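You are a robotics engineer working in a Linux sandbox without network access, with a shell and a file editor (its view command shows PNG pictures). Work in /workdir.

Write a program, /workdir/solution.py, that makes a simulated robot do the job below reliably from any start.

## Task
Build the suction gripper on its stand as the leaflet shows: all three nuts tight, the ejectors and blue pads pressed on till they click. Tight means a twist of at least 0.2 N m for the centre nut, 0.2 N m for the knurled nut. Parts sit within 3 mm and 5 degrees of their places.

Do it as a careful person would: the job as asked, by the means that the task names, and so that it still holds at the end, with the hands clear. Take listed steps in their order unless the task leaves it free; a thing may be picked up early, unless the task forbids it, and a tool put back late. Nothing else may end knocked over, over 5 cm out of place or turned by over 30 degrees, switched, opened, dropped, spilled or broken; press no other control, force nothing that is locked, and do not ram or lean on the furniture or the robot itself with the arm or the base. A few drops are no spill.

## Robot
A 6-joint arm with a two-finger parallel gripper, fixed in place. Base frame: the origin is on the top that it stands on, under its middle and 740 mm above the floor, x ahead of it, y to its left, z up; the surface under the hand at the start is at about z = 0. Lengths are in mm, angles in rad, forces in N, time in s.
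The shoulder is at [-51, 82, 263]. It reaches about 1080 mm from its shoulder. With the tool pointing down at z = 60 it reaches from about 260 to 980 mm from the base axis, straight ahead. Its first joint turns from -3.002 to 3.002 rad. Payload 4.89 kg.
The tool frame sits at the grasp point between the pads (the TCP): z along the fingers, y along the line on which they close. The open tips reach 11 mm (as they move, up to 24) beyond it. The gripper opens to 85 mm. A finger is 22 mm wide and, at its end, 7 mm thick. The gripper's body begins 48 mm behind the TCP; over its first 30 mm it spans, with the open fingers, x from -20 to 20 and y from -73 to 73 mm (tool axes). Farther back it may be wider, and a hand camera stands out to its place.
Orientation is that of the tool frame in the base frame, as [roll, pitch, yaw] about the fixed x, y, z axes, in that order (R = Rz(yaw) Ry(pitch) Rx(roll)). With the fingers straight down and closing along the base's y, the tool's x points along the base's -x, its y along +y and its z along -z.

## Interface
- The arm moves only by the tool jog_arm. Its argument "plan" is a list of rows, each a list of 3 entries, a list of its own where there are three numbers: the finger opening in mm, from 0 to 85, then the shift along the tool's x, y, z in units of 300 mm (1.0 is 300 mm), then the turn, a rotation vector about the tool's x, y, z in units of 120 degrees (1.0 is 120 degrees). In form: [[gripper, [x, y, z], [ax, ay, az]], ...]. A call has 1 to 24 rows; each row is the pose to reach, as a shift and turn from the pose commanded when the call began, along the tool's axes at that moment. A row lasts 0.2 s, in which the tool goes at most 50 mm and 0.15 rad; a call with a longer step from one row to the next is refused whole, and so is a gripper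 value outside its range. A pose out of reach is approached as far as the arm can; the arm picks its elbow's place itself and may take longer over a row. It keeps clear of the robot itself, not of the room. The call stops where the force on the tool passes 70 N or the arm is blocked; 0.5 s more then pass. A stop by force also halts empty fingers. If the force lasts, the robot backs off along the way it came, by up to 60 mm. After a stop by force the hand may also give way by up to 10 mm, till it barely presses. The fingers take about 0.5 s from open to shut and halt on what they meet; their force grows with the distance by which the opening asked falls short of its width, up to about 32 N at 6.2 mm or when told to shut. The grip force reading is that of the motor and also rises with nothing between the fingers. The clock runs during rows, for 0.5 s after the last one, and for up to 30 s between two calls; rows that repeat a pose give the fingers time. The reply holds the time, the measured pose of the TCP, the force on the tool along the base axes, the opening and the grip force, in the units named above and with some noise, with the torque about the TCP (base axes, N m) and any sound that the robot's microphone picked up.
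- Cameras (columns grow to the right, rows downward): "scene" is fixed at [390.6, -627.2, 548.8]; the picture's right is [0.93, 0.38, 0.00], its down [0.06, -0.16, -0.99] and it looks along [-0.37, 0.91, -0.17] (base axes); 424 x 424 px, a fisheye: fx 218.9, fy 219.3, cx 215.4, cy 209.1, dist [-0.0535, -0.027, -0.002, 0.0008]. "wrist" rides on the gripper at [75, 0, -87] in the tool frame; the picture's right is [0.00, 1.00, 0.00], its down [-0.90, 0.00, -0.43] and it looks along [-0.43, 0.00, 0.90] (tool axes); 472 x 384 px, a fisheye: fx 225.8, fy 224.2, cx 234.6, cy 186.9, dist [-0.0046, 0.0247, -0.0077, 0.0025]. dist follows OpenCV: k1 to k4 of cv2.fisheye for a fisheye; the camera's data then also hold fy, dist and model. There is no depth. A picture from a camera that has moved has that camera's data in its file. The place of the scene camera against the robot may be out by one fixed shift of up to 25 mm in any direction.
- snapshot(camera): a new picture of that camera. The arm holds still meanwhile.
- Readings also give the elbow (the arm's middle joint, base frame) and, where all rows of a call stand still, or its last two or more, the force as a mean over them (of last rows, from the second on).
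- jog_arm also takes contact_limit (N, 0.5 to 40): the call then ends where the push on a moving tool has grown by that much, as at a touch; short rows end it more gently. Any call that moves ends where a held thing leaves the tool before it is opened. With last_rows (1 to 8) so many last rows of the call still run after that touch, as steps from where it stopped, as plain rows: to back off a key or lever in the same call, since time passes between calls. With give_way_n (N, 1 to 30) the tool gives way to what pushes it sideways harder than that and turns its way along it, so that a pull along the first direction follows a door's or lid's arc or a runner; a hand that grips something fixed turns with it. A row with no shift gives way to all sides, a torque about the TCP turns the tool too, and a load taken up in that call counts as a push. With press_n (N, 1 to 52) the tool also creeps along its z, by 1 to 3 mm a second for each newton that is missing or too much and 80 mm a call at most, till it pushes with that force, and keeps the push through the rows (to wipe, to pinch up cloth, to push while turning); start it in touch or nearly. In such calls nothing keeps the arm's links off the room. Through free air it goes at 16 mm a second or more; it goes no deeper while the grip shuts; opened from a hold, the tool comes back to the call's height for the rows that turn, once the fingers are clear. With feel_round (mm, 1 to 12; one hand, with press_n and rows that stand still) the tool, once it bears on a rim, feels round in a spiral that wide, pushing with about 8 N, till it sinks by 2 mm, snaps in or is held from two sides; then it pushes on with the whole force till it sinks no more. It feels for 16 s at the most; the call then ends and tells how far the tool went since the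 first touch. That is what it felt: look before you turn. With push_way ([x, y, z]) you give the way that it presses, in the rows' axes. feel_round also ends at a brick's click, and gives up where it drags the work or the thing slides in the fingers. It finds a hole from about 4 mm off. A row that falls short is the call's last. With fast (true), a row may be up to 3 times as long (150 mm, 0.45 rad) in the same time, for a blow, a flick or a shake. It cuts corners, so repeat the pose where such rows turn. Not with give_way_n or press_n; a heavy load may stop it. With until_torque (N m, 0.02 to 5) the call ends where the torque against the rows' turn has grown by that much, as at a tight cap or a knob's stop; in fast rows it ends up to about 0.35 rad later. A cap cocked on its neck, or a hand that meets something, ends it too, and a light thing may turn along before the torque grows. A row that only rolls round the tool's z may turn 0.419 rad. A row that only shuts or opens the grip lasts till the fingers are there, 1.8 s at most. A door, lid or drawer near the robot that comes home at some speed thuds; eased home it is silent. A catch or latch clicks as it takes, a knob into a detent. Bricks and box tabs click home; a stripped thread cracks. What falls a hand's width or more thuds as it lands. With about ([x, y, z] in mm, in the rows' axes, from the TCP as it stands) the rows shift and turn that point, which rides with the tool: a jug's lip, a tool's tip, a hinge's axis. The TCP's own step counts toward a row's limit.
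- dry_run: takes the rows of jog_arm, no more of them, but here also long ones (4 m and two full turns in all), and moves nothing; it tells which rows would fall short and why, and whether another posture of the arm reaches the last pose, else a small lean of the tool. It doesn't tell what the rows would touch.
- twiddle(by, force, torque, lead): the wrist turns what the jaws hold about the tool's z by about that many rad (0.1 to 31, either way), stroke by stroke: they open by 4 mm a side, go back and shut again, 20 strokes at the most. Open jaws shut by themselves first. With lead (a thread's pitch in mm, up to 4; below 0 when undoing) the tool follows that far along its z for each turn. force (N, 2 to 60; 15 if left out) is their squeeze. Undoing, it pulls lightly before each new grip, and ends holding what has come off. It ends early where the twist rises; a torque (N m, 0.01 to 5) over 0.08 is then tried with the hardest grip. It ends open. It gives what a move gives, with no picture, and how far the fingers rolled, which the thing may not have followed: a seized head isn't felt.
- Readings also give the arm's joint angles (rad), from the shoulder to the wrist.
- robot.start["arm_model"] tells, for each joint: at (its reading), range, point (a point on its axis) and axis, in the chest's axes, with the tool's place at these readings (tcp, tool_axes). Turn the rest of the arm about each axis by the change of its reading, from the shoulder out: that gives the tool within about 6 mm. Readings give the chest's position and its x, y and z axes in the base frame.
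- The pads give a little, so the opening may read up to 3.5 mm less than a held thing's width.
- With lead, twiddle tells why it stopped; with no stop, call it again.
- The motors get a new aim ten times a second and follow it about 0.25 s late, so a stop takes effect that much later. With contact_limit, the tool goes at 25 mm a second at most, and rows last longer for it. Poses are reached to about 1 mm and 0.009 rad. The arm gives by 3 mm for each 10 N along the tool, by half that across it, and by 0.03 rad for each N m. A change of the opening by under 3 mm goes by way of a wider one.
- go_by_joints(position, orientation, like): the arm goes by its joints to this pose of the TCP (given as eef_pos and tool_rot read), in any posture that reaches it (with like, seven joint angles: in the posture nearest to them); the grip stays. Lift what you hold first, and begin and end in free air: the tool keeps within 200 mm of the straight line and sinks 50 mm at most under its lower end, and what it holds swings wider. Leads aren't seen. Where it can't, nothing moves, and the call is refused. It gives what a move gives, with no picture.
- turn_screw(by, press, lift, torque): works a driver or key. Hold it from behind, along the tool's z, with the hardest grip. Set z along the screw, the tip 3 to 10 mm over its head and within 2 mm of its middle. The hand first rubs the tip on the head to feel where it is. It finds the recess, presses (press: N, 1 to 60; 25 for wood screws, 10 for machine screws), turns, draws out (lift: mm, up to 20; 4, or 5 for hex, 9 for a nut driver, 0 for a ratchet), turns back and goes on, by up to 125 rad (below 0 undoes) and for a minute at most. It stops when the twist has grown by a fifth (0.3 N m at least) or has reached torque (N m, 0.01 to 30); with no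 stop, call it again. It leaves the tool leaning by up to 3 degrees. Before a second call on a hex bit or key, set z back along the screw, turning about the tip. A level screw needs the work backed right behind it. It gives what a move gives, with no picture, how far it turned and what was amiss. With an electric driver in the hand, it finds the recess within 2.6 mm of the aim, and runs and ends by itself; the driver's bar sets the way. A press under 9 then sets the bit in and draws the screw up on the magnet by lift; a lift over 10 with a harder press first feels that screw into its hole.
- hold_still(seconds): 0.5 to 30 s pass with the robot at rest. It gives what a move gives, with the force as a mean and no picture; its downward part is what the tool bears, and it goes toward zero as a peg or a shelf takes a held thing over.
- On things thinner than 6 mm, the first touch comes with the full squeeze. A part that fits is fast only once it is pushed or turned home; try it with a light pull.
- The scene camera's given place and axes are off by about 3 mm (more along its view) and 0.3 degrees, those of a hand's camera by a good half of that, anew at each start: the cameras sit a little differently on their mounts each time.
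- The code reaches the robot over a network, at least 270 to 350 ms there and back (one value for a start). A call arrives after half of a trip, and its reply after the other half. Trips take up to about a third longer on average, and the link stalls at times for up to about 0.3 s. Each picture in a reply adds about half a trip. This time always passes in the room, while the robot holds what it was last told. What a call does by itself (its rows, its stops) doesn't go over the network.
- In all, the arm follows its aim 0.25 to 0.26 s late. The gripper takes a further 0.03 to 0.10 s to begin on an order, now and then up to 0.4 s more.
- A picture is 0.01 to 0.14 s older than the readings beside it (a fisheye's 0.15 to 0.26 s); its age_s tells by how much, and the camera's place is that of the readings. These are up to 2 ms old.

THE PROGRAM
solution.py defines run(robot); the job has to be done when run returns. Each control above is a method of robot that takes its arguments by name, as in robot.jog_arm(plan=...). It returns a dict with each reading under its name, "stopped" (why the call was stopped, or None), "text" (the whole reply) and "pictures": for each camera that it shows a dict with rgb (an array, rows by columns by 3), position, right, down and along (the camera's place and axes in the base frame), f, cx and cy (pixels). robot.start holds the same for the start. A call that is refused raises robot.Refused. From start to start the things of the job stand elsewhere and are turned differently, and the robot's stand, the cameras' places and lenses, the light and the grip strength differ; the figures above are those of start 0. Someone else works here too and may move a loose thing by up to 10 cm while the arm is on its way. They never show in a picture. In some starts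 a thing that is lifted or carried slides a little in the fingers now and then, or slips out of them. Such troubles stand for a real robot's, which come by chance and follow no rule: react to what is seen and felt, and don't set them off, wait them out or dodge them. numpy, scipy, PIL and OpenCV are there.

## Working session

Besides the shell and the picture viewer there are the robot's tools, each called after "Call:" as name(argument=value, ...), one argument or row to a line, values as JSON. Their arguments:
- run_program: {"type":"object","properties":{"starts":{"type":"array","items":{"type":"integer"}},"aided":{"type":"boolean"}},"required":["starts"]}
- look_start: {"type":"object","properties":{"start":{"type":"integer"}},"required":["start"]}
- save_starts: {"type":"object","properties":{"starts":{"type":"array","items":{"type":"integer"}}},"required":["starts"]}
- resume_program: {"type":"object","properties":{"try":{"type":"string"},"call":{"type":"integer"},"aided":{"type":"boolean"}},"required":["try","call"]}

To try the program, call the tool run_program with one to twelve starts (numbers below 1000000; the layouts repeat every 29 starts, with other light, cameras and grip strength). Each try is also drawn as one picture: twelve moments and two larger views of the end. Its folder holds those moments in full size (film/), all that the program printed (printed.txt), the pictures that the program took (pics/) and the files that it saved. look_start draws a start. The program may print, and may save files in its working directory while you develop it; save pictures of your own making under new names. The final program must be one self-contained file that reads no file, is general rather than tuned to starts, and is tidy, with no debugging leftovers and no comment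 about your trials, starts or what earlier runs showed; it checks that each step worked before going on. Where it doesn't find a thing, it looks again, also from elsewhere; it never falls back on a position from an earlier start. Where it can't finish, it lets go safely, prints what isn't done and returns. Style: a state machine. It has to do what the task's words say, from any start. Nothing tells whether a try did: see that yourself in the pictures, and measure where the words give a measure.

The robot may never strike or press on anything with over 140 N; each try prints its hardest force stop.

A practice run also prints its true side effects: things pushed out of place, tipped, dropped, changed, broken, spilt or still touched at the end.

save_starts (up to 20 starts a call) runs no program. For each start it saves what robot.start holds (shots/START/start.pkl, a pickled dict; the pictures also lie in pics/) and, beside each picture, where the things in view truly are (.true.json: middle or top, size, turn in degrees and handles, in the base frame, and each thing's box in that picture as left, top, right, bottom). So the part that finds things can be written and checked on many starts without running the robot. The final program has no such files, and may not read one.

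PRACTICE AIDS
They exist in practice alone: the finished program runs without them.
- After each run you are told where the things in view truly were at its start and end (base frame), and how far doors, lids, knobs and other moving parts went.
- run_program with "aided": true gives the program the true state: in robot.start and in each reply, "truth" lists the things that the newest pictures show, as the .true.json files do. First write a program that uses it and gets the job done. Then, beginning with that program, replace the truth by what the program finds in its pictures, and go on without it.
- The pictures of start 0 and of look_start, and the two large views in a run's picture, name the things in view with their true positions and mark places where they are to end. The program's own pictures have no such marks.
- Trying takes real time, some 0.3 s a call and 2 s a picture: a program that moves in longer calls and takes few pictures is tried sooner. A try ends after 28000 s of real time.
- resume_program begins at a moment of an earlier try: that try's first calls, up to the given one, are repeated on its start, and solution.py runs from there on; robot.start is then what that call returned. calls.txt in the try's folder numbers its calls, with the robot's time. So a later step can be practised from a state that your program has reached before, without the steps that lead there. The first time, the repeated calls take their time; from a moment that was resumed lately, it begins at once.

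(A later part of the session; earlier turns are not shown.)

Call:
run_program(
  starts=[306,303,314,316,318,293,298,309,317,296,310,315],
)

```text
start 306: the program ran to its end; ended at 1413 s after 552 calls; force stops 0; side effects: none; picture: runs/031_start306/film.png
truly, at the start (base frame, mm): flange adapter middle [353.0, 301.0, 10.0], turned 111.0 degrees; cross beam middle [621.0, 147.0, 31.0], turned 25.0 degrees; pad plate middle [324.0, -160.0, 21.0], turned 74.0 degrees; pad plate middle [361.0, 114.0, 21.0], turned -106.0 degrees; centre nut middle [467.0, -68.0, 7.0], turned 114.0 degrees; knurled nut middle [379.0, -41.0, 7.0], turned 161.0 degrees; knurled nut middle [265.0, -196.0, 7.0], turned -147.0 degrees; vacuum ejector middle [788.0, 312.0, 18.0], turned 89.0 degrees; vacuum ejector middle [520.0, 406.0, 18.0], turned -167.0 degrees; suction pad middle [830.0, 356.0, 10.0], turned 161.0 degrees; suction pad middle [816.0, 423.0, 10.0], turned -11.0 degrees; suction pad middle [444.0, 390.0, 10.0], turned 172.0 degrees; suction pad middle [715.0, 583.0, 10.0], turned 106.0 degrees; suction pad middle [941.0, 466.0, 10.0], turned -121.0 degrees; suction pad middle [537.0, 316.0, 10.0], turned 160.0 degrees; suction pad middle [747.0, 279.0, 10.0], turned 147.0 degrees
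truly, at the end (base frame, mm): flange adapter middle [477.0, 230.0, 60.0], turned 44.0 degrees; cross beam middle [477.0, 230.0, 87.0], turned 45.0 degrees; pad plate middle [563.0, 316.0, 103.0], turned 45.0 degrees; pad plate middle [390.0, 144.0, 103.0], turned -135.0 degrees; centre nut middle [477.0, 230.0, 89.0], turned 114.0 degrees; knurled nut middle [390.0, 144.0, 97.0], turned 170.0 degrees; knurled nut middle [563.0, 316.0, 97.0], turned -80.0 degrees; vacuum ejector middle [431.0, 185.0, 100.0], turned 46.0 degrees; vacuum ejector middle [522.0, 275.0, 101.0], turned -136.0 degrees; suction pad middle [587.0, 268.0, 126.0], turned 160.0 degrees; suction pad middle [515.0, 340.0, 126.0], turned -11.0 degrees; suction pad middle [414.0, 96.0, 126.0], turned 140.0 degrees; suction pad middle [611.0, 292.0, 126.0], turned 165.0 degrees; suction pad middle [539.0, 364.0, 126.0], turned -121.0 degrees; suction pad middle [366.0, 192.0, 126.0], turned 138.0 degrees; suction pad middle [438.0, 120.0, 126.0], turned 148.0 degrees
   81.9 s  found 17 of 17 parts
  110.1 s  put_aside: the spot isn't bare
  124.3 s  put the pad plate aside
  167.6 s  put the pad aside
  190.8 s  put the ejector aside
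  220.3 s  the flange adapter is on
  252.6 s  the cross beam is on
  474.8 s  the centre nut is on
  494.4 s  put_on: the pad plate slipped out of the fingers
  537.3 s  the pad plate is on
  549.2 s  pick: the pad plate isn't where it was
  589.5 s  the pad plate is on
  809.5 s  the knurled nut is on
  840.9 s  put the knurled nut aside
 1068.5 s  the knurled nut is on
 1102.5 s  the ejector is on
 1148.7 s  the ejector is on
 1181.0 s  the pad is on
 1213.9 s  the pad is on
 1243.0 s  the pad is on
 1271.7 s  the pad is on
 1301.2 s  the pad is on
 1331.2 s  the pad is on
 1356.9 s  the pad is on
 1381.0 s  put the pad aside
 1409.0 s  the pad is on
the gripper is built

start 303: the program ran to its end; ended at 1605 s after 617 calls; force stops 0; side effects: none; picture: runs/031_start303/film.png
truly, at the start (base frame, mm): flange adapter middle [427.0, -83.0, 10.0], turned 131.0 degrees; cross beam middle [561.0, 129.0, 31.0], turned 131.0 degrees; pad plate middle [350.0, -251.0, 21.0], turned 116.0 degrees; pad plate middle [325.0, 136.0, 28.0], turned -58.0 degrees; centre nut middle [327.0, -153.0, 7.0], turned -80.0 degrees; knurled nut middle [174.0, 54.0, 7.0], turned 40.0 degrees; knurled nut middle [543.0, -32.0, 7.0], turned 149.0 degrees; vacuum ejector middle [677.0, 599.0, 18.0], turned -66.0 degrees; suction pad middle [447.0, 278.0, 10.0], turned 70.0 degrees; suction pad middle [912.0, 615.0, 10.0], turned -75.0 degrees; suction pad middle [563.0, 358.0, 10.0], turned 72.0 degrees; suction pad middle [658.0, 326.0, 10.0], turned -76.0 degrees; suction pad middle [859.0, 579.0, 10.0], turned 5.0 degrees; suction pad middle [664.0, 512.0, 10.0], turned 90.0 degrees
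truly, at the end (base frame, mm): flange adapter middle [548.0, 230.0, 60.0], turned -135.0 degrees; cross beam middle [548.0, 230.0, 87.0], turned -135.0 degrees; pad plate middle [633.0, 316.0, 103.0], turned 45.0 degrees; pad plate middle [462.0, 143.0, 103.0], turned -135.0 degrees; centre nut middle [548.0, 230.0, 89.0], turned -55.0 degrees; knurled nut middle [634.0, 316.0, 97.0], turned 104.0 degrees; knurled nut middle [462.0, 143.0, 97.0], turned 145.0 degrees; vacuum ejector middle [593.0, 275.0, 100.0], turned -134.0 degrees; vacuum ejector middle [503.0, 184.0, 100.0], turned 45.0 degrees; suction pad middle [486.0, 95.0, 126.0], turned 37.0 degrees; suction pad middle [658.0, 268.0, 126.0], turned -179.0 degrees; suction pad middle [510.0, 119.0, 126.0], turned 85.0 degrees; suction pad middle [912.0, 615.0, 10.0], turned -75.0 degrees; suction pad middle [413.0, 167.0, 126.0], turned 44.0 degrees; suction pad middle [437.0, 191.0, 126.0], turned 14.0 degrees; suction pad middle [682.0, 292.0, 126.0], turned 10.0 degrees
   78.2 s  found 16 of 17 parts
  128.1 s  put the pad plate aside
  158.6 s  put the pad aside
  180.2 s  put the pad aside
  214.7 s  the flange adapter is on
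  255.9 s  the cross beam is on
  479.1 s  the centre nut is on
  520.5 s  the pad plate is on
  561.8 s  the pad plate is on
  783.1 s  the knurled nut is on
  810.3 s  put the knurled nut aside
 1038.5 s  the knurled nut is on
 1075.0 s  the ejector is on
 1108.5 s  the ejector is on
 1137.1 s  the pad is on
 1168.0 s  the pad is on
 1198.1 s  the pad is on
 1236.1 s  the pad is on
 1267.6 s  the pad is on
 1299.3 s  the pad is on
 1325.5 s  put the pad aside
 1352.0 s  the pad is on
 1352.0 s  choose: the pad can't be grasped
 1362.0 s  choose: the pad can't be grasped
 1372.9 s  choose: the pad can't be grasped
 1385.2 s  choose: the pad can't be grasped
 1398.0 s  choose: the pad can't be grasped
 1410.4 s  choose: the pad can't be grasped
 1423.0 s  choose: the pad can't be grasped
 1435.4 s  choose: the pad can't be grasped
 1447.8 s  choose: the pad can't be grasped
 1460.6 s  choose: the pad can't be grasped
 1473.5 s  choose: the pad can't be grasped
 1485.9 s  choose: the pad can't be grasped
 1498.5 s  choose: the pad can't be grasped
 1510.2 s  choose: the pad can't be grasped
 1521.8 s  choose: the pad can't be grasped
 1534.1 s  choose: the pad can't be grasped
 1546.4 s  choose: the pad can't be grasped
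 1558.6 s  choose: the pad can't be grasped
 1571.0 s  choose: the pad can't be grasped
 1583.3 s  choose: the pad can't be grasped
 1595.7 s  choose: the pad can't be grasped
not done: pad

start 314: the program ran to its end; ended at 1575 s after 617 calls; force stops 0; side effects: none; picture: runs/031_start314/film.png
truly, at the start (base frame, mm): flange adapter middle [340.0, 195.0, 10.0], turned 55.0 degrees; cross beam middle [739.0, 176.0, 32.0], turned 62.0 degrees; pad plate middle [325.0, -143.0, 21.0], turned 76.0 degrees; pad plate middle [451.0, 102.0, 21.0], turned 67.0 degrees; centre nut middle [179.0, -75.0, 7.0], turned -173.0 degrees; knurled nut middle [572.0, -43.0, 7.0], turned -62.0 degrees; knurled nut middle [474.0, -50.0, 7.0], turned -149.0 degrees; vacuum ejector middle [602.0, 560.0, 18.0], turned 8.0 degrees; vacuum ejector middle [646.0, 322.0, 18.0], turned -20.0 degrees; suction pad middle [574.0, 385.0, 10.0], turned 159.0 degrees; suction pad middle [551.0, 300.0, 20.0], turned 4.0 degrees; suction pad middle [939.0, 438.0, 10.0], turned -128.0 degrees; suction pad middle [868.0, 296.0, 10.0], turned 154.0 degrees; suction pad middle [761.0, 339.0, 10.0], turned -99.0 degrees; suction pad middle [388.0, 275.0, 10.0], turned 69.0 degrees; suction pad middle [550.0, 427.0, 10.0], turned 73.0 degrees
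truly, at the end (base frame, mm): flange adapter middle [548.0, 230.0, 60.0], turned 45.0 degrees; cross beam middle [548.0, 230.0, 87.0], turned 45.0 degrees; pad plate middle [461.0, 144.0, 103.0], turned 45.0 degrees; pad plate middle [634.0, 316.0, 103.0], turned 45.0 degrees; centre nut middle [548.0, 230.0, 89.0], turned -146.0 degrees; knurled nut middle [634.0, 316.0, 97.0], turned -59.0 degrees; knurled nut middle [461.0, 144.0, 97.0], turned -141.0 degrees; vacuum ejector middle [593.0, 275.0, 100.0], turned -134.0 degrees; vacuum ejector middle [502.0, 184.0, 100.0], turned -136.0 degrees; suction pad middle [509.0, 120.0, 126.0], turned 162.0 degrees; suction pad middle [413.0, 168.0, 126.0], turned 1.0 degrees; suction pad middle [610.0, 364.0, 126.0], turned -128.0 degrees; suction pad middle [682.0, 291.0, 126.0], turned 153.0 degrees; suction pad middle [658.0, 267.0, 126.0], turned -101.0 degrees; suction pad middle [485.0, 95.0, 126.0], turned 38.0 degrees; suction pad middle [437.0, 192.0, 126.0], turned 74.0 degrees
   83.1 s  found 16 of 17 parts
  132.8 s  put_aside: the pad plate slipped out of the fingers
  161.7 s  put the pad aside
  184.8 s  put the pad aside
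  209.2 s  put the ejector aside
  237.3 s  put the pad plate aside
  265.2 s  the flange adapter is on
  295.3 s  the cross beam is on
  316.3 s  put_aside: the centre nut has turned in the fingers
  327.0 s  put the centre nut aside
  554.8 s  the centre nut is on
  588.4 s  put the pad plate aside
  623.9 s  the pad plate is on
  648.0 s  put_on: the pad plate slipped out of the fingers
  696.5 s  the pad plate is on
  927.6 s  the knurled nut is on
 1148.9 s  the knurled nut is on
 1165.6 s  put_aside: the ejector has turned in the fingers
 1173.0 s  put_aside: something lies on the spot
 1177.7 s  put_aside: the ejector has turned in the fingers
 1189.3 s  put the ejector aside
 1205.8 s  put_on: the ejector slipped out of the fingers
 1258.2 s  the ejector is on
 1297.9 s  the ejector is on
 1330.1 s  the pad is on
 1363.6 s  the pad is on
 1394.6 s  the pad is on
 1425.8 s  the pad is on
 1458.1 s  the pad is on
 1489.0 s  the pad is on
 1517.2 s  the pad is on
 1541.7 s  put the pad aside
 1570.2 s  the pad is on
the gripper is built

start 316: the program ran to its end; ended at 1441 s after 520 calls; force stops 0; side effects: none; picture: runs/031_start316/film.png
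truly, at the start (base frame, mm): flange adapter middle [406.0, 38.0, 10.0], turned 99.0 degrees; cross beam middle [411.0, 458.0, 31.0], turned 98.0 degrees; pad plate middle [276.0, 334.0, 23.0], turned 58.0 degrees; pad plate middle [459.0, 207.0, 21.0], turned -81.0 degrees; centre nut middle [493.0, 294.0, 7.0], turned -171.0 degrees; knurled nut middle [387.0, 140.0, 7.0], turned 161.0 degrees; knurled nut middle [507.0, 358.0, 7.0], turned -55.0 degrees; vacuum ejector middle [452.0, 682.0, 18.0], turned 111.0 degrees; vacuum ejector middle [349.0, 664.0, 18.0], turned 143.0 degrees; suction pad middle [402.0, 724.0, 10.0], turned 64.0 degrees; suction pad middle [335.0, 801.0, 10.0], turned 16.0 degrees; suction pad middle [280.0, 642.0, 10.0], turned 20.0 degrees; suction pad middle [140.0, 898.0, 10.0], turned 28.0 degrees; suction pad middle [421.0, 845.0, 10.0], turned -149.0 degrees; suction pad middle [296.0, 538.0, 20.0], turned -47.0 degrees; suction pad middle [206.0, 764.0, 18.0], turned -68.0 degrees
truly, at the end (base frame, mm): flange adapter middle [274.0, 500.0, 60.0], turned 89.0 degrees; cross beam middle [274.0, 500.0, 87.0], turned 90.0 degrees; pad plate middle [274.0, 621.0, 103.0], turned 90.0 degrees; pad plate middle [274.0, 377.0, 103.0], turned -90.0 degrees; centre nut middle [274.0, 500.0, 89.0], turned -178.0 degrees; knurled nut middle [274.0, 622.0, 97.0], turned -174.0 degrees; knurled nut middle [274.0, 378.0, 97.0], turned -87.0 degrees; vacuum ejector middle [274.0, 564.0, 100.0], turned 90.0 degrees; vacuum ejector middle [274.0, 436.0, 100.0], turned -90.0 degrees; suction pad middle [325.0, 604.0, 126.0], turned 65.0 degrees; suction pad middle [223.0, 604.0, 126.0], turned 76.0 degrees; suction pad middle [325.0, 394.0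, 126.0], turned -10.0 degrees; suction pad middle [223.0, 638.0, 126.0], turned 28.0 degrees; suction pad middle [325.0, 638.0, 126.0], turned -149.0 degrees; suction pad middle [325.0, 360.0, 126.0], turned -48.0 degrees; suction pad middle [223.0, 394.0, 126.0], turned -65.0 degrees
   90.8 s  found 14 of 17 parts
  157.0 s  put the pad plate aside
  182.0 s  put the pad aside
  206.3 s  put the pad aside
  236.9 s  put the pad aside
  268.6 s  put the ejector aside
  305.1 s  the flange adapter is on
  335.6 s  the cross beam is on
  589.1 s  the centre nut is on
  621.2 s  the pad plate is on
  653.7 s  the pad plate is on
  883.9 s  the knurled nut is on
 1102.7 s  the knurled nut is on
 1141.0 s  the ejector is on
 1182.3 s  the ejector is on
 1212.8 s  the pad is on
 1246.1 s  the pad is on
 1277.1 s  the pad is on
 1311.4 s  the pad is on
 1340.1 s  the pad is on
 1372.7 s  the pad is on
 1404.4 s  the pad is on
 1436.6 s  the pad is on
the gripper is built

start 318: the program ran to its end; ended at 1755 s after 714 calls; force stops 0; side effects: none; picture: runs/031_start318/film.png
truly, at the start (base frame, mm): flange adapter middle [581.0, 130.0, 10.0], turned 88.0 degrees; cross beam middle [634.0, 74.0, 33.0], turned 45.0 degrees; pad plate middle [468.0, -49.0, 21.0], turned -139.0 degrees; pad plate middle [318.0, -249.0, 21.0], turned 173.0 degrees; centre nut middle [443.0, -156.0, 7.0], turned -116.0 degrees; knurled nut middle [382.0, 89.0, 7.0], turned -164.0 degrees; knurled nut middle [448.0, 41.0, 7.0], turned -71.0 degrees; vacuum ejector middle [699.0, 61.0, 18.0], turned -178.0 degrees; vacuum ejector middle [646.0, 199.0, 18.0], turned 175.0 degrees; suction pad middle [630.0, 286.0, 10.0], turned -143.0 degrees; suction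 pad middle [511.0, 324.0, 10.0], turned 33.0 degrees; suction pad middle [682.0, 256.0, 10.0], turned -144.0 degrees; suction pad middle [714.0, 415.0, 18.0], turned -49.0 degrees; suction pad middle [634.0, 308.0, 10.0], turned 1.0 degrees; suction pad middle [706.0, 361.0, 18.0], turned -76.0 degrees; suction pad middle [829.0, 331.0, 10.0], turned -71.0 degrees
truly, at the end (base frame, mm): flange adapter middle [514.0, 194.0, 60.0], turned 45.0 degrees; cross beam middle [513.0, 194.0, 87.0], turned 45.0 degrees; pad plate middle [427.0, 108.0, 103.0], turned -135.0 degrees; pad plate middle [600.0, 280.0, 103.0], turned -135.0 degrees; centre nut middle [513.0, 194.0, 89.0], turned -82.0 degrees; knurled nut middle [600.0, 280.0, 97.0], turned 76.0 degrees; knurled nut middle [427.0, 108.0, 97.0], turned -92.0 degrees; vacuum ejector middle [468.0, 148.0, 100.0], turned -134.0 degrees; vacuum ejector middle [559.0, 239.0, 100.0], turned -134.0 degrees; suction pad middle [379.0, 132.0, 126.0], turned -118.0 degrees; suction pad middle [450.0, 60.0, 126.0], turned 2.0 degrees; suction pad middle [575.0, 328.0, 126.0], turned -77.0 degrees; suction pad middle [624.0, 232.0, 126.0], turned -67.0 degrees; suction pad middle [474.0, 84.0, 126.0], turned -92.0 degrees; suction pad middle [403.0, 156.0, 126.0], turned -76.0 degrees; suction pad middle [551.0, 304.0, 126.0], turned -70.0 degrees
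   86.9 s  found 14 of 17 parts
  217.8 s  put the pad aside
  240.3 s  put the pad aside
  264.5 s  put the pad aside
  291.5 s  put the knurled nut aside
  316.1 s  put the knurled nut aside
  342.4 s  put the ejector aside
  371.5 s  put the pad aside
  403.6 s  the flange adapter is on
  434.2 s  the cross beam is on
  656.3 s  the centre nut is on
  682.5 s  the pad plate is on
  717.3 s  the pad plate is on
  737.0 s  put_on: the knurled nut slipped out of the fingers
  750.1 s  fasten: the knurled nut isn't in its seat
  985.7 s  the knurled nut is on
 1194.9 s  the knurled nut is on
 1222.3 s  the ejector is on
 1255.5 s  the ejector is on
 1285.5 s  the pad is on
 1316.1 s  the pad is on
 1334.2 s  put_on: the pad slipped out of the fingers
 1386.6 s  put the pad aside
 1417.6 s  the pad is on
 1449.0 s  the pad is on
 1481.5 s  the pad is on
 1511.7 s  the pad is on
 1537.5 s  put the pad aside
 1568.4 s  the pad is on
 1568.4 s  choose: the pad can't be grasped
 1599.5 s  choose: the pad can't be grasped
 1621.9 s  choose: the pad can't be grasped
 1638.8 s  choose: the pad can't be grasped
 1683.6 s  put the pad aside
 1707.9 s  put_aside: the pad has turned in the fingers
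 1718.8 s  put the pad aside
 1751.0 s  the pad is on
the gripper is built

start 293: the program ran to its end; ended at 1440 s after 549 calls; force stops 0; side effects: none; picture: runs/031_start293/film.png
truly, at the start (base frame, mm): flange adapter middle [458.0, 348.0, 10.0], turned 68.0 degrees; cross beam middle [317.0, 469.0, 26.0], turned -18.0 degrees; pad plate middle [316.0, 107.0, 31.0], turned 4.0 degrees; pad plate middle [224.0, 332.0, 32.0], turned 38.0 degrees; centre nut middle [331.0, 384.0, 7.0], turned 128.0 degrees; knurled nut middle [355.0, 249.0, 7.0], turned 50.0 degrees; knurled nut middle [398.0, 89.0, 7.0], turned 59.0 degrees; vacuum ejector middle [87.0, 866.0, 18.0], turned 133.0 degrees; vacuum ejector middle [439.0, 809.0, 18.0], turned 107.0 degrees; suction pad middle [388.0, 755.0, 10.0], turned 166.0 degrees; suction pad middle [172.0, 582.0, 10.0], turned 7.0 degrees; suction pad middle [240.0, 671.0, 10.0], turned -89.0 degrees; suction pad middle [430.0, 916.0, 10.0], turned -131.0 degrees; suction pad middle [317.0, 605.0, 20.0], turned 124.0 degrees; suction pad middle [353.0, 943.0, 10.0], turned 43.0 degrees; suction pad middle [284.0, 667.0, 10.0], turned 156.0 degrees
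truly, at the end (base frame, mm): flange adapter middle [274.0, 550.0, 60.0], turned 90.0 degrees; cross beam middle [274.0, 550.0, 87.0], turned 90.0 degrees; pad plate middle [273.0, 671.0, 103.0], turned -90.0 degrees; pad plate middle [275.0, 427.0, 103.0], turned -89.0 degrees; centre nut middle [274.0, 550.0, 89.0], turned 161.0 degrees; knurled nut middle [275.0, 428.0, 97.0], turned 46.0 degrees; knurled nut middle [274.0, 672.0, 97.0], turned 97.0 degrees; vacuum ejector middle [274.0, 614.0, 100.0], turned 91.0 degrees; vacuum ejector middle [275.0, 486.0, 100.0], turned 90.0 degrees; suction pad middle [324.0, 654.0, 126.0], turned 137.0 degrees; suction pad middle [224.0, 409.0, 127.0], turned 11.0 degrees; suction pad middle [224.0, 443.0, 126.0], turned -57.0 degrees; suction pad middle [324.0, 688.0, 126.0], turned 19.0 degrees; suction pad middle [222.0, 654.0, 126.0], turned 39.0 degrees; suction pad middle [326.0, 411.0, 126.0], turned -142.0 degrees; suction pad middle [222.0, 688.0, 126.0], turned -107.0 degrees
   75.8 s  found 15 of 17 parts
  120.7 s  put the pad aside
  143.1 s  put the pad aside
  145.9 s  pick: the pad isn't where it was
  181.5 s  put the pad aside
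  210.9 s  the flange adapter is on
  241.2 s  the cross beam is on
  456.3 s  the centre nut is on
  495.3 s  the pad plate is on
  526.0 s  put the pad plate aside
  569.2 s  the pad plate is on
  812.2 s  the knurled nut is on
 1037.4 s  the knurled nut is on
 1070.9 s  the ejector is on
 1103.5 s  the ejector is on
 1135.1 s  the pad is on
 1168.0 s  the pad is on
 1200.4 s  the pad is on
 1229.9 s  the pad is on
 1261.3 s  the pad is on
 1286.8 s  put the pad aside
 1316.1 s  the pad is on
 1342.9 s  put the pad aside
 1371.8 s  the pad is on
 1401.0 s  put the pad aside
 1435.4 s  the pad is on
the gripper is built

start 298: the program ran to its end; ended at 869 s after 368 calls; force stops 0; side effects: none; picture: runs/031_start298/film.png
truly, at the start (base frame, mm): flange adapter middle [406.0, 279.0, 10.0], turned -56.0 degrees; cross beam middle [336.0, 491.0, 26.0], turned 69.0 degrees; pad plate middle [371.0, 115.0, 21.0], turned 125.0 degrees; pad plate middle [217.0, 243.0, 29.0], turned -65.0 degrees; centre nut middle [221.0, 321.0, 7.0], turned 44.0 degrees; knurled nut middle [293.0, 169.0, 7.0], turned 1.0 degrees; knurled nut middle [350.0, 28.0, 7.0], turned -115.0 degrees; vacuum ejector middle [97.0, 520.0, 18.0], turned 14.0 degrees; vacuum ejector middle [226.0, 571.0, 18.0], turned 180.0 degrees; suction pad middle [288.0, 795.0, 10.0], turned 58.0 degrees; suction pad middle [300.0, 670.0, 10.0], turned 180.0 degrees; suction pad middle [348.0, 714.0, 10.0], turned -44.0 degrees; suction pad middle [171.0, 830.0, 18.0], turned 5.0 degrees; suction pad middle [291.0, 715.0, 10.0], turned -136.0 degrees; suction pad middle [228.0, 506.0, 20.0], turned -97.0 degrees; suction pad middle [442.0, 691.0, 10.0], turned -127.0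 degrees
truly, at the end (base frame, mm): flange adapter middle [225.0, 450.0, 60.0], turned -90.0 degrees; cross beam middle [295.0, 466.0, 13.0], turned 75.0 degrees; pad plate middle [371.0, 115.0, 21.0], turned 125.0 degrees; pad plate middle [411.0, -50.0, 21.0], turned 176.0 degrees; centre nut middle [150.0, 331.0, 7.0], turned 49.0 degrees; knurled nut middle [293.0, 169.0, 7.0], turned 1.0 degrees; knurled nut middle [350.0, 28.0, 7.0], turned -115.0 degrees; vacuum ejector middle [97.0, 520.0, 18.0], turned 14.0 degrees; vacuum ejector middle [411.0, 360.0, 24.0], turned 5.0 degrees; suction pad middle [288.0, 795.0, 10.0], turned 58.0 degrees; suction pad middle [300.0, 670.0, 10.0], turned 180.0 degrees; suction pad middle [348.0, 714.0, 10.0], turned -44.0 degrees; suction pad middle [171.0, 830.0, 18.0], turned 5.0 degrees; suction pad middle [291.0, 715.0, 10.0], turned -136.0 degrees; suction pad middle [110.0, 449.0, 10.0], turned -90.0 degrees; suction pad middle [442.0, 691.0, 10.0], turned -127.0 degrees
   82.6 s  found 17 of 17 parts
  111.3 s  put_aside: the pad plate slipped out of the fingers
  147.7 s  put the pad aside
  165.1 s  put_aside: the spot isn't bare
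  169.4 s  put_aside: the spot isn't bare
  174.4 s  put_aside: the spot isn't bare
  177.5 s  put_aside: the spot isn't bare
  180.6 s  put_aside: the spot isn't bare
  188.7 s  put_aside: the spot isn't bare
  198.2 s  put_aside: the spot isn't bare
  202.5 s  put_aside: the spot isn't bare
  205.3 s  put_aside: the spot isn't bare
  211.8 s  put_aside: the ejector slipped out of the fingers
  324.0 s  put the centre nut aside
  355.0 s  the flange adapter is on
  440.6 s  put_on: the cross beam slipped out of the fingers
  475.2 s  choose: the cross beam can't be grasped
  489.8 s  choose: the cross beam can't be grasped
  520.0 s  choose: the cross beam can't be grasped
  535.8 s  choose: the cross beam can't be grasped
  550.8 s  choose: the cross beam can't be grasped
  578.5 s  choose: the cross beam can't be grasped
  612.3 s  choose: the cross beam can't be grasped
  633.2 s  choose: the cross beam can't be grasped
  650.9 s  choose: the cross beam can't be grasped
  668.0 s  choose: the cross beam can't be grasped
  697.6 s  choose: the cross beam can't be grasped
  719.9 s  choose: the cross beam can't be grasped
  735.7 s  choose: the cross beam can't be grasped
  752.9 s  choose: the cross beam can't be grasped
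  769.6 s  choose: the cross beam can't be grasped
  786.9 s  choose: the cross beam can't be grasped
  804.1 s  choose: the cross beam can't be grasped
  821.8 s  choose: the cross beam can't be grasped
  838.3 s  choose: the cross beam can't be grasped
  854.3 s  choose: the cross beam can't be grasped
not done: cross beam, centre nut, pad plate, pad plate, knurled nut, knurled nut, ejector, ejector, pad, pad, pad, pad, pad, pad, pad, pad

start 309: the program ran to its end; ended at 1374 s after 506 calls; force stops 0; side effects: grip nut on the floor; picture: runs/031_start309/film.png
truly, at the start (base frame, mm): flange adapter middle [533.0, 7.0, 10.0], turned 28.0 degrees; cross beam middle [464.0, 196.0, 26.0], turned -99.0 degrees; pad plate middle [228.0, -171.0, 28.0], turned -55.0 degrees; pad plate middle [415.0, -75.0, 21.0], turned -145.0 degrees; centre nut middle [577.0, -56.0, 7.0], turned 173.0 degrees; knurled nut middle [372.0, 116.0, 7.0], turned 126.0 degrees; knurled nut middle [262.0, -196.0, 7.0], turned -96.0 degrees; vacuum ejector middle [769.0, 300.0, 18.0], turned -167.0 degrees; vacuum ejector middle [723.0, 253.0, 18.0], turned 93.0 degrees; suction pad middle [701.0, 155.0, 14.0], turned 28.0 degrees; suction pad middle [608.0, 323.0, 10.0], turned -94.0 degrees; suction pad middle [685.0, 568.0, 10.0], turned -123.0 degrees; suction pad middle [819.0, 610.0, 10.0], turned 137.0 degrees; suction pad middle [603.0, 111.0, 10.0], turned -38.0 degrees; suction pad middle [954.0, 394.0, 10.0], turned -152.0 degrees; leaflet middle [387.0, 494.0, 132.0], turned 54.0 degrees
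truly, at the end (base frame, mm): flange adapter middle [549.0, 230.0, 60.0], turned 45.0 degrees; cross beam middle [548.0, 229.0, 87.0], turned -135.0 degrees; pad plate middle [634.0, 316.0, 103.0], turned 45.0 degrees; pad plate middle [461.0, 143.0, 103.0], turned -135.0 degrees; centre nut middle [549.0, 229.0, 89.0], turned 169.0 degrees; knurled nut middle [462.0, 143.0, 97.0], turned 97.0 degrees; vacuum ejector middle [769.0, 300.0, 18.0], turned -167.0 degrees; vacuum ejector middle [723.0, 253.0, 18.0], turned 93.0 degrees; suction pad middle [701.0, 155.0, 14.0], turned 28.0 degrees; suction pad middle [542.0, 386.0, 10.0], turned -82.0 degrees; suction pad middle [685.0, 568.0, 10.0], turned -123.0 degrees; suction pad middle [819.0, 610.0, 10.0], turned 137.0 degrees; suction pad middle [603.0, 111.0, 10.0], turned -38.0 degrees; suction pad middle [737.0, 420.0, 18.0], turned -70.0 degrees; suction pad middle [954.0, 394.0, 10.0], turned -152.0 degrees; suction pad middle [880.0, 631.0, 10.0], turned 39.0 degrees
   80.6 s  found 14 of 17 parts
  156.4 s  put the pad aside
  184.3 s  put the knurled nut aside
  219.4 s  the flange adapter is on
  248.9 s  the cross beam is on
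  496.2 s  the centre nut is on
  526.9 s  the pad plate is on
  560.4 s  put the pad plate aside
  585.7 s  put_on: the pad plate slipped out of the fingers
  628.4 s  the pad plate is on
  645.9 s  put_aside: the knurled nut slipped out of the fingers
  869.8 s  the knurled nut is on
  902.7 s  put the knurled nut aside
  928.7 s  put_on: the knurled nut slipped out of the fingers
 1363.9 s  the knurled nut is nowhere to be seen
not done: knurled nut, ejector, ejector, pad, pad, pad, pad, pad, pad, pad, pad

start 317: the program ran to its end; ended at 1347 s after 520 calls; force stops 0; side effects: none; picture: runs/031_start317/film.png
truly, at the start (base frame, mm): flange adapter middle [175.0, 374.0, 10.0], turned 161.0 degrees; cross beam middle [445.0, 414.0, 33.0], turned -78.0 degrees; pad plate middle [299.0, 340.0, 21.0], turned -75.0 degrees; pad plate middle [464.0, 184.0, 21.0], turned 92.0 degrees; centre nut middle [398.0, 365.0, 7.0], turned -45.0 degrees; knurled nut middle [368.0, 174.0, 7.0], turned 58.0 degrees; knurled nut middle [336.0, 102.0, 7.0], turned -33.0 degrees; vacuum ejector middle [368.0, 470.0, 18.0], turned 96.0 degrees; vacuum ejector middle [393.0, 744.0, 18.0], turned -126.0 degrees; suction pad middle [137.0, 807.0, 10.0], turned 121.0 degrees; suction pad middle [389.0, 672.0, 10.0], turned -91.0 degrees; suction pad middle [257.0, 763.0, 18.0], turned 33.0 degrees; suction pad middle [298.0, 718.0, 18.0], turned -89.0 degrees; suction pad middle [446.0, 722.0, 10.0], turned 145.0 degrees; suction pad middle [488.0, 810.0, 10.0], turned -162.0 degrees; suction pad middle [173.0, 543.0, 10.0], turned 89.0 degrees
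truly, at the end (base frame, mm): flange adapter middle [275.0, 500.0, 60.0], turned 90.0 degrees; cross beam middle [275.0, 500.0, 87.0], turned -90.0 degrees; pad plate middle [274.0, 622.0, 103.0], turned -90.0 degrees; pad plate middle [275.0, 378.0, 103.0], turned 90.0 degrees; centre nut middle [275.0, 500.0, 89.0], turned -37.0 degrees; knurled nut middle [275.0, 378.0, 97.0], turned 73.0 degrees; knurled nut middle [275.0, 622.0, 97.0], turned -4.0 degrees; vacuum ejector middle [275.0, 436.0, 100.0], turned 91.0 degrees; vacuum ejector middle [274.0, 564.0, 100.0], turned -89.0 degrees; suction pad middle [223.0, 638.0, 126.0], turned 121.0 degrees; suction pad middle [224.0, 361.0, 126.0], turned -120.0 degrees; suction pad middle [223.0, 604.0, 126.0], turned 34.0 degrees; suction pad middle [223.0, 395.0, 126.0], turned -150.0 degrees; suction pad middle [325.0, 605.0, 126.0], turned 145.0 degrees; suction pad middle [325.0, 639.0, 126.0], turned -164.0 degrees; suction pad middle [325.0, 361.0, 127.0], turned 59.0 degrees
   78.4 s  found 16 of 17 parts
  119.5 s  put the pad plate aside
  147.1 s  put the pad aside
  151.8 s  pick: the flange adapter isn't where it was
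  177.0 s  put_on: the flange adapter slipped out of the fingers
  211.9 s  the flange adapter is on
  245.9 s  the cross beam is on
  464.3 s  the centre nut is on
  501.8 s  the pad plate is on
  536.9 s  the pad plate is on
  771.3 s  the knurled nut is on
  800.1 s  put the knurled nut aside
 1015.8 s  the knurled nut is on
 1046.1 s  the ejector is on
 1078.0 s  the ejector is on
 1104.2 s  the pad is on
 1133.6 s  put the pad aside
 1164.7 s  the pad is on
 1192.0 s  the pad is on
 1224.1 s  the pad is on
 1257.0 s  the pad is on
 1287.0 s  the pad is on
 1314.7 s  the pad is on
 1342.3 s  the pad is on
the gripper is built

start 296: the program ran to its end; ended at 1897 s after 729 calls; force stops 0; side effects: none; picture: runs/031_start296/film.png
truly, at the start (base frame, mm): flange adapter middle [419.0, 54.0, 10.0], turned 130.0 degrees; cross beam middle [598.0, 110.0, 33.0], turned 45.0 degrees; pad plate middle [324.0, -110.0, 33.0], turned 66.0 degrees; pad plate middle [319.0, 120.0, 23.0], turned 51.0 degrees; centre nut middle [230.0, -148.0, 7.0], turned -147.0 degrees; knurled nut middle [437.0, -36.0, 7.0], turned -110.0 degrees; vacuum ejector middle [788.0, 633.0, 18.0], turned 83.0 degrees; vacuum ejector middle [729.0, 256.0, 18.0], turned 38.0 degrees; suction pad middle [840.0, 448.0, 10.0], turned 148.0 degrees; suction pad middle [703.0, 320.0, 10.0], turned 167.0 degrees; suction pad middle [598.0, 310.0, 10.0], turned 49.0 degrees; suction pad middle [541.0, 355.0, 10.0], turned -140.0 degrees; suction pad middle [724.0, 450.0, 18.0], turned 45.0 degrees; suction pad middle [808.0, 373.0, 10.0], turned 143.0 degrees; suction pad middle [770.0, 327.0, 10.0], turned 50.0 degrees; suction pad middle [482.0, 356.0, 10.0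], turned 108.0 degrees
truly, at the end (base frame, mm): flange adapter middle [478.0, 230.0, 60.0], turned -135.0 degrees; cross beam middle [477.0, 230.0, 87.0], turned 45.0 degrees; pad plate middle [564.0, 317.0, 103.0], turned 45.0 degrees; pad plate middle [391.0, 144.0, 103.0], turned -135.0 degrees; centre nut middle [478.0, 230.0, 89.0], turned -79.0 degrees; knurled nut middle [563.0, 317.0, 97.0], turned 159.0 degrees; knurled nut middle [391.0, 143.0, 97.0], turned -106.0 degrees; vacuum ejector middle [523.0, 275.0, 100.0], turned 45.0 degrees; vacuum ejector middle [432.0, 184.0, 100.0], turned 46.0 degrees; suction pad middle [539.0, 365.0, 126.0], turned 148.0 degrees; suction pad middle [439.0, 120.0, 126.0], turned -164.0 degrees; suction pad middle [343.0, 167.0, 126.0], turned 108.0 degrees; suction pad middle [367.0, 191.0, 126.0], turned -142.0 degrees; suction pad middle [515.0, 340.0, 126.0], turned 44.0 degrees; suction pad middle [612.0, 293.0, 126.0], turned 143.0 degrees; suction pad middle [588.0, 269.0, 126.0], turned 50.0 degrees
   86.2 s  found 16 of 17 parts
  200.7 s  put the pad aside
  225.6 s  put the pad aside
  252.4 s  put the pad aside
  285.1 s  the flange adapter is on
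  398.0 s  put the pad plate aside
  450.4 s  the cross beam is on
  494.5 s  put the centre nut aside
  725.6 s  the centre nut is on
  840.2 s  the pad plate is on
  981.7 s  put the pad plate aside
 1031.5 s  the pad plate is on
 1269.4 s  the knurled nut is on
 1303.2 s  put the knurled nut aside
 1536.7 s  the knurled nut is on
 1581.6 s  the ejector is on
 1608.4 s  put the ejector aside
 1640.7 s  the ejector is on
 1669.5 s  the pad is on
 1704.4 s  the pad is on
 1737.9 s  the pad is on
 1769.4 s  the pad is on
 1801.9 s  the pad is on
 1829.3 s  the pad is on
 1860.6 s  the pad is on
 1892.5 s  the pad is on
the gripper is built

start 310: the program ran to its end; ended at 1561 s after 613 calls; force stops 0; side effects: none; picture: runs/031_start310/film.png
truly, at the start (base frame, mm): flange adapter middle [421.0, -87.0, 10.0], turned 143.0 degrees; cross beam middle [597.0, 110.0, 33.0], turned 45.0 degrees; pad plate middle [274.0, -80.0, 28.0], turned -52.0 degrees; pad plate middle [398.0, 79.0, 30.0], turned -20.0 degrees; centre nut middle [534.0, 120.0, 7.0], turned 54.0 degrees; knurled nut middle [275.0, -123.0, 9.0], turned -58.0 degrees; vacuum ejector middle [649.0, 566.0, 18.0], turned -27.0 degrees; vacuum ejector middle [826.0, 436.0, 18.0], turned 32.0 degrees; suction pad middle [664.0, 610.0, 10.0], turned 130.0 degrees; suction pad middle [588.0, 485.0, 10.0], turned -56.0 degrees; suction pad middle [594.0, 323.0, 10.0], turned -179.0 degrees; suction pad middle [770.0, 243.0, 10.0], turned 160.0 degrees; suction pad middle [514.0, 197.0, 20.0], turned 106.0 degrees; suction pad middle [859.0, 362.0, 10.0], turned 162.0 degrees; suction pad middle [380.0, 313.0, 10.0], turned -17.0 degrees; suction pad middle [472.0, 420.0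, 10.0], turned 27.0 degrees
truly, at the end (base frame, mm): flange adapter middle [477.0, 231.0, 60.0], turned -135.0 degrees; cross beam middle [477.0, 230.0, 87.0], turned 45.0 degrees; pad plate middle [390.0, 143.0, 103.0], turned -135.0 degrees; pad plate middle [563.0, 317.0, 103.0], turned -134.0 degrees; centre nut middle [477.0, 230.0, 89.0], turned 57.0 degrees; knurled nut middle [563.0, 317.0, 97.0], turned 7.0 degrees; knurled nut middle [391.0, 143.0, 97.0], turned -58.0 degrees; vacuum ejector middle [432.0, 184.0, 100.0], turned 46.0 degrees; vacuum ejector middle [522.0, 275.0, 100.0], turned 45.0 degrees; suction pad middle [538.0, 364.0, 126.0], turned 131.0 degrees; suction pad middle [514.0, 340.0, 126.0], turned -41.0 degrees; suction pad middle [439.0, 120.0, 126.0], turned -179.0 degrees; suction pad middle [587.0, 269.0, 126.0], turned 161.0 degrees; suction pad middle [415.0, 95.0, 126.0], turned -43.0 degrees; suction pad middle [611.0, 293.0, 126.0], turned 162.0 degrees; suction pad middle [342.0, 167.0, 126.0], turned -46.0 degrees
   83.5 s  found 15 of 17 parts
  208.7 s  put the pad plate aside
  243.9 s  put the pad aside
  269.7 s  put the knurled nut aside
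  300.9 s  the flange adapter is on
  318.9 s  put_on: the cross beam slipped out of the fingers
  375.7 s  the cross beam is on
  591.8 s  the centre nut is on
  626.4 s  put the pad plate aside
  676.3 s  the pad plate is on
  713.8 s  the pad plate is on
  939.0 s  the knurled nut is on
  971.2 s  put the knurled nut aside
 1194.8 s  the knurled nut is on
 1226.0 s  the ejector is on
 1245.7 s  put_on: the ejector slipped out of the fingers
 1286.7 s  put the ejector aside
 1319.2 s  the ejector is on
 1353.6 s  the pad is on
 1380.1 s  the pad is on
 1410.9 s  the pad is on
 1442.5 s  the pad is on
 1471.2 s  the pad is on
 1497.0 s  the pad is on
 1525.1 s  the pad is on
 1556.5 s  the pad is on
the gripper is built

start 315: the program ran to its end; ended at 2254 s after 905 calls; force stops 0; side effects: none; picture: runs/031_start315/film.png
truly, at the start (base frame, mm): flange adapter middle [435.0, 83.0, 10.0], turned -133.0 degrees; cross beam middle [597.0, 110.0, 33.0], turned 45.0 degrees; pad plate middle [246.0, 131.0, 31.0], turned -14.0 degrees; pad plate middle [347.0, -114.0, 21.0], turned -154.0 degrees; centre nut middle [468.0, -97.0, 7.0], turned -20.0 degrees; knurled nut middle [298.0, 151.0, 7.0], turned 62.0 degrees; knurled nut middle [560.0, 166.0, 7.0], turned -15.0 degrees; vacuum ejector middle [707.0, 277.0, 18.0], turned 128.0 degrees; suction pad middle [483.0, 382.0, 10.0], turned 95.0 degrees; suction pad middle [602.0, 431.0, 18.0], turned 153.0 degrees; suction pad middle [768.0, 382.0, 10.0], turned -98.0 degrees; suction pad middle [851.0, 418.0, 10.0], turned 143.0 degrees; suction pad middle [573.0, 368.0, 10.0], turned 179.0 degrees; suction pad middle [573.0, 293.0, 10.0], turned -22.0 degrees; suction pad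 middle [683.0, 417.0, 18.0], turned -169.0 degrees; suction pad middle [514.0, 441.0, 10.0], turned 160.0 degrees
truly, at the end (base frame, mm): flange adapter middle [477.0, 230.0, 60.0], turned -135.0 degrees; cross beam middle [477.0, 230.0, 87.0], turned 45.0 degrees; pad plate middle [391.0, 144.0, 103.0], turned -135.0 degrees; pad plate middle [563.0, 317.0, 103.0], turned -135.0 degrees; centre nut middle [477.0, 230.0, 89.0], turned -25.0 degrees; knurled nut middle [391.0, 143.0, 97.0], turned 8.0 degrees; knurled nut middle [563.0, 316.0, 97.0], turned -18.0 degrees; vacuum ejector middle [522.0, 275.0, 100.0], turned -135.0 degrees; vacuum ejector middle [432.0, 184.0, 100.0], turned -134.0 degrees; suction pad middle [343.0, 167.0, 126.0], turned -25.0 degrees; suction pad middle [367.0, 192.0, 126.0], turned 152.0 degrees; suction pad middle [610.0, 292.0, 127.0], turned -94.0 degrees; suction pad middle [538.0, 365.0, 127.0], turned 147.0 degrees; suction pad middle [514.0, 341.0, 126.0], turned 179.0 degrees; suction pad middle [415.0, 96.0, 126.0], turned -54.0 degrees; suction pad middle [587.0, 269.0, 126.0], turned 163.0 degrees
   85.6 s  found 16 of 17 parts
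  147.0 s  put_aside: the pad plate slipped out of the fingers
  199.8 s  put the pad aside
  224.6 s  put the pad aside
  268.3 s  put the pad plate aside
  314.8 s  put the knurled nut aside
  349.9 s  the flange adapter is on
  381.2 s  the cross beam is on
  613.9 s  the centre nut is on
  649.0 s  the pad plate is on
  690.4 s  the pad plate is on
  767.6 s  put_on: the knurled nut didn't go on
  798.9 s  put_on: the knurled nut didn't go on
  838.7 s  put_on: the knurled nut didn't go on
  852.4 s  put the knurled nut aside
  913.2 s  put_on: the knurled nut didn't go on
  950.2 s  put_on: the knurled nut didn't go on
  985.1 s  put_on: the knurled nut didn't go on
  998.8 s  put the knurled nut aside
 1062.3 s  put_on: the knurled nut didn't go on
 1095.7 s  put_on: the knurled nut didn't go on
 1123.1 s  put_on: the knurled nut didn't go on
 1136.9 s  put the knurled nut aside
 1203.7 s  put_on: the knurled nut didn't go on
 1226.4 s  put_on: the knurled nut didn't go on
 1258.3 s  put_on: the knurled nut didn't go on
 1271.8 s  put the knurled nut aside
 1335.5 s  put_on: the knurled nut didn't go on
 1365.8 s  put_on: the knurled nut didn't go on
 1397.5 s  put_on: the knurled nut didn't go on
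 1411.4 s  put the knurled nut aside
 1435.4 s  put the knurled nut aside
 1677.0 s  the knurled nut is on
 1898.5 s  the knurled nut is on
 1931.5 s  the ejector is on
 1951.5 s  put_aside: the ejector has turned in the fingers
 1962.4 s  put the ejector aside
 1993.8 s  the ejector is on
 2028.1 s  the pad is on
 2067.9 s  the pad is on
 2103.0 s  the pad is on
 2134.1 s  the pad is on
 2164.9 s  the pad is on
 2193.2 s  the pad is on
 2223.0 s  the pad is on
 2249.1 s  the pad is on
the gripper is built
```

```bash
cd /workdir; ls runs/031_start298; ls runs/031_start298/pics | head -8; ls runs/031_start298/pics | wc -l; sed -n '1,6p;150,156p' runs/031_start298/calls.txt | cut -c1-250; cat runs/031_start298/pics/$(ls runs/031_start298/pics | grep json | sed -n 30p) | head -c 900
```

```text
calls.txt
film
film.png
pics
printed.txt
solution.py
000_scene.json
000_scene.png
000_wrist.json
000_wrist.png
002_wrist.json
002_wrist.png
006_wrist.json
006_wrist.png
294
1 3.7 s jog_arm
2 4.0 s snapshot
3 8.7 s jog_arm
4 11.7 s jog_arm
5 12.0 s snapshot
6 14.7 s jog_arm
150 288.9 s snapshot
151 292.7 s jog_arm
152 292.9 s snapshot
153 295.9 s jog_arm
154 296.2 s snapshot
155 303.7 s jog_arm
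156 304.7 s jog_arm
{"position": [149.5, 571.9, 166.8], "right": [0.0074, 1.0, 0.0016], "down": [0.9061, -0.0074, 0.4231], "along": [0.4231, -0.0016, -0.9061], "f": 225.8, "cx": 234.6, "cy": 186.9, "fy": 224.2, "dist": [-0.0046, 0.0247, -0.0077, 0.0025], "model": "fisheye", "age_s": 0.187}
```

View /workdir/runs/031_start298/film.png

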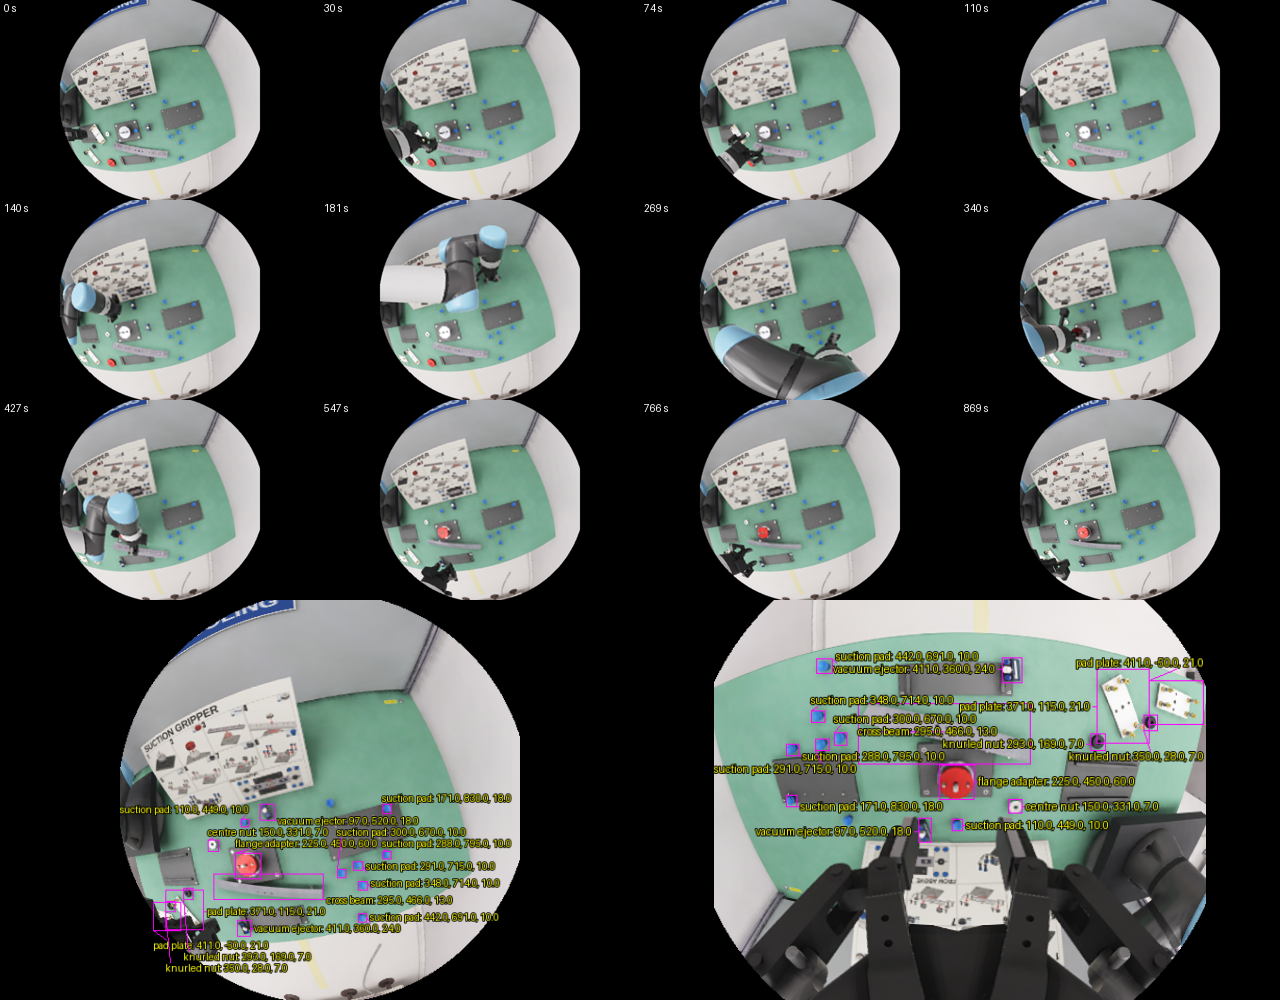

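Call:
save_starts(
  starts=[298,303,309,315,318],
)

```text
shots/298: start.pkl, pics/000_scene.true.json, pics/000_wrist.true.json
shots/303: start.pkl, pics/000_scene.true.json, pics/000_wrist.true.json
shots/309: start.pkl, pics/000_scene.true.json, pics/000_wrist.true.json
shots/315: start.pkl, pics/000_scene.true.json, pics/000_wrist.true.json
shots/318: start.pkl, pics/000_scene.true.json, pics/000_wrist.true.json
```

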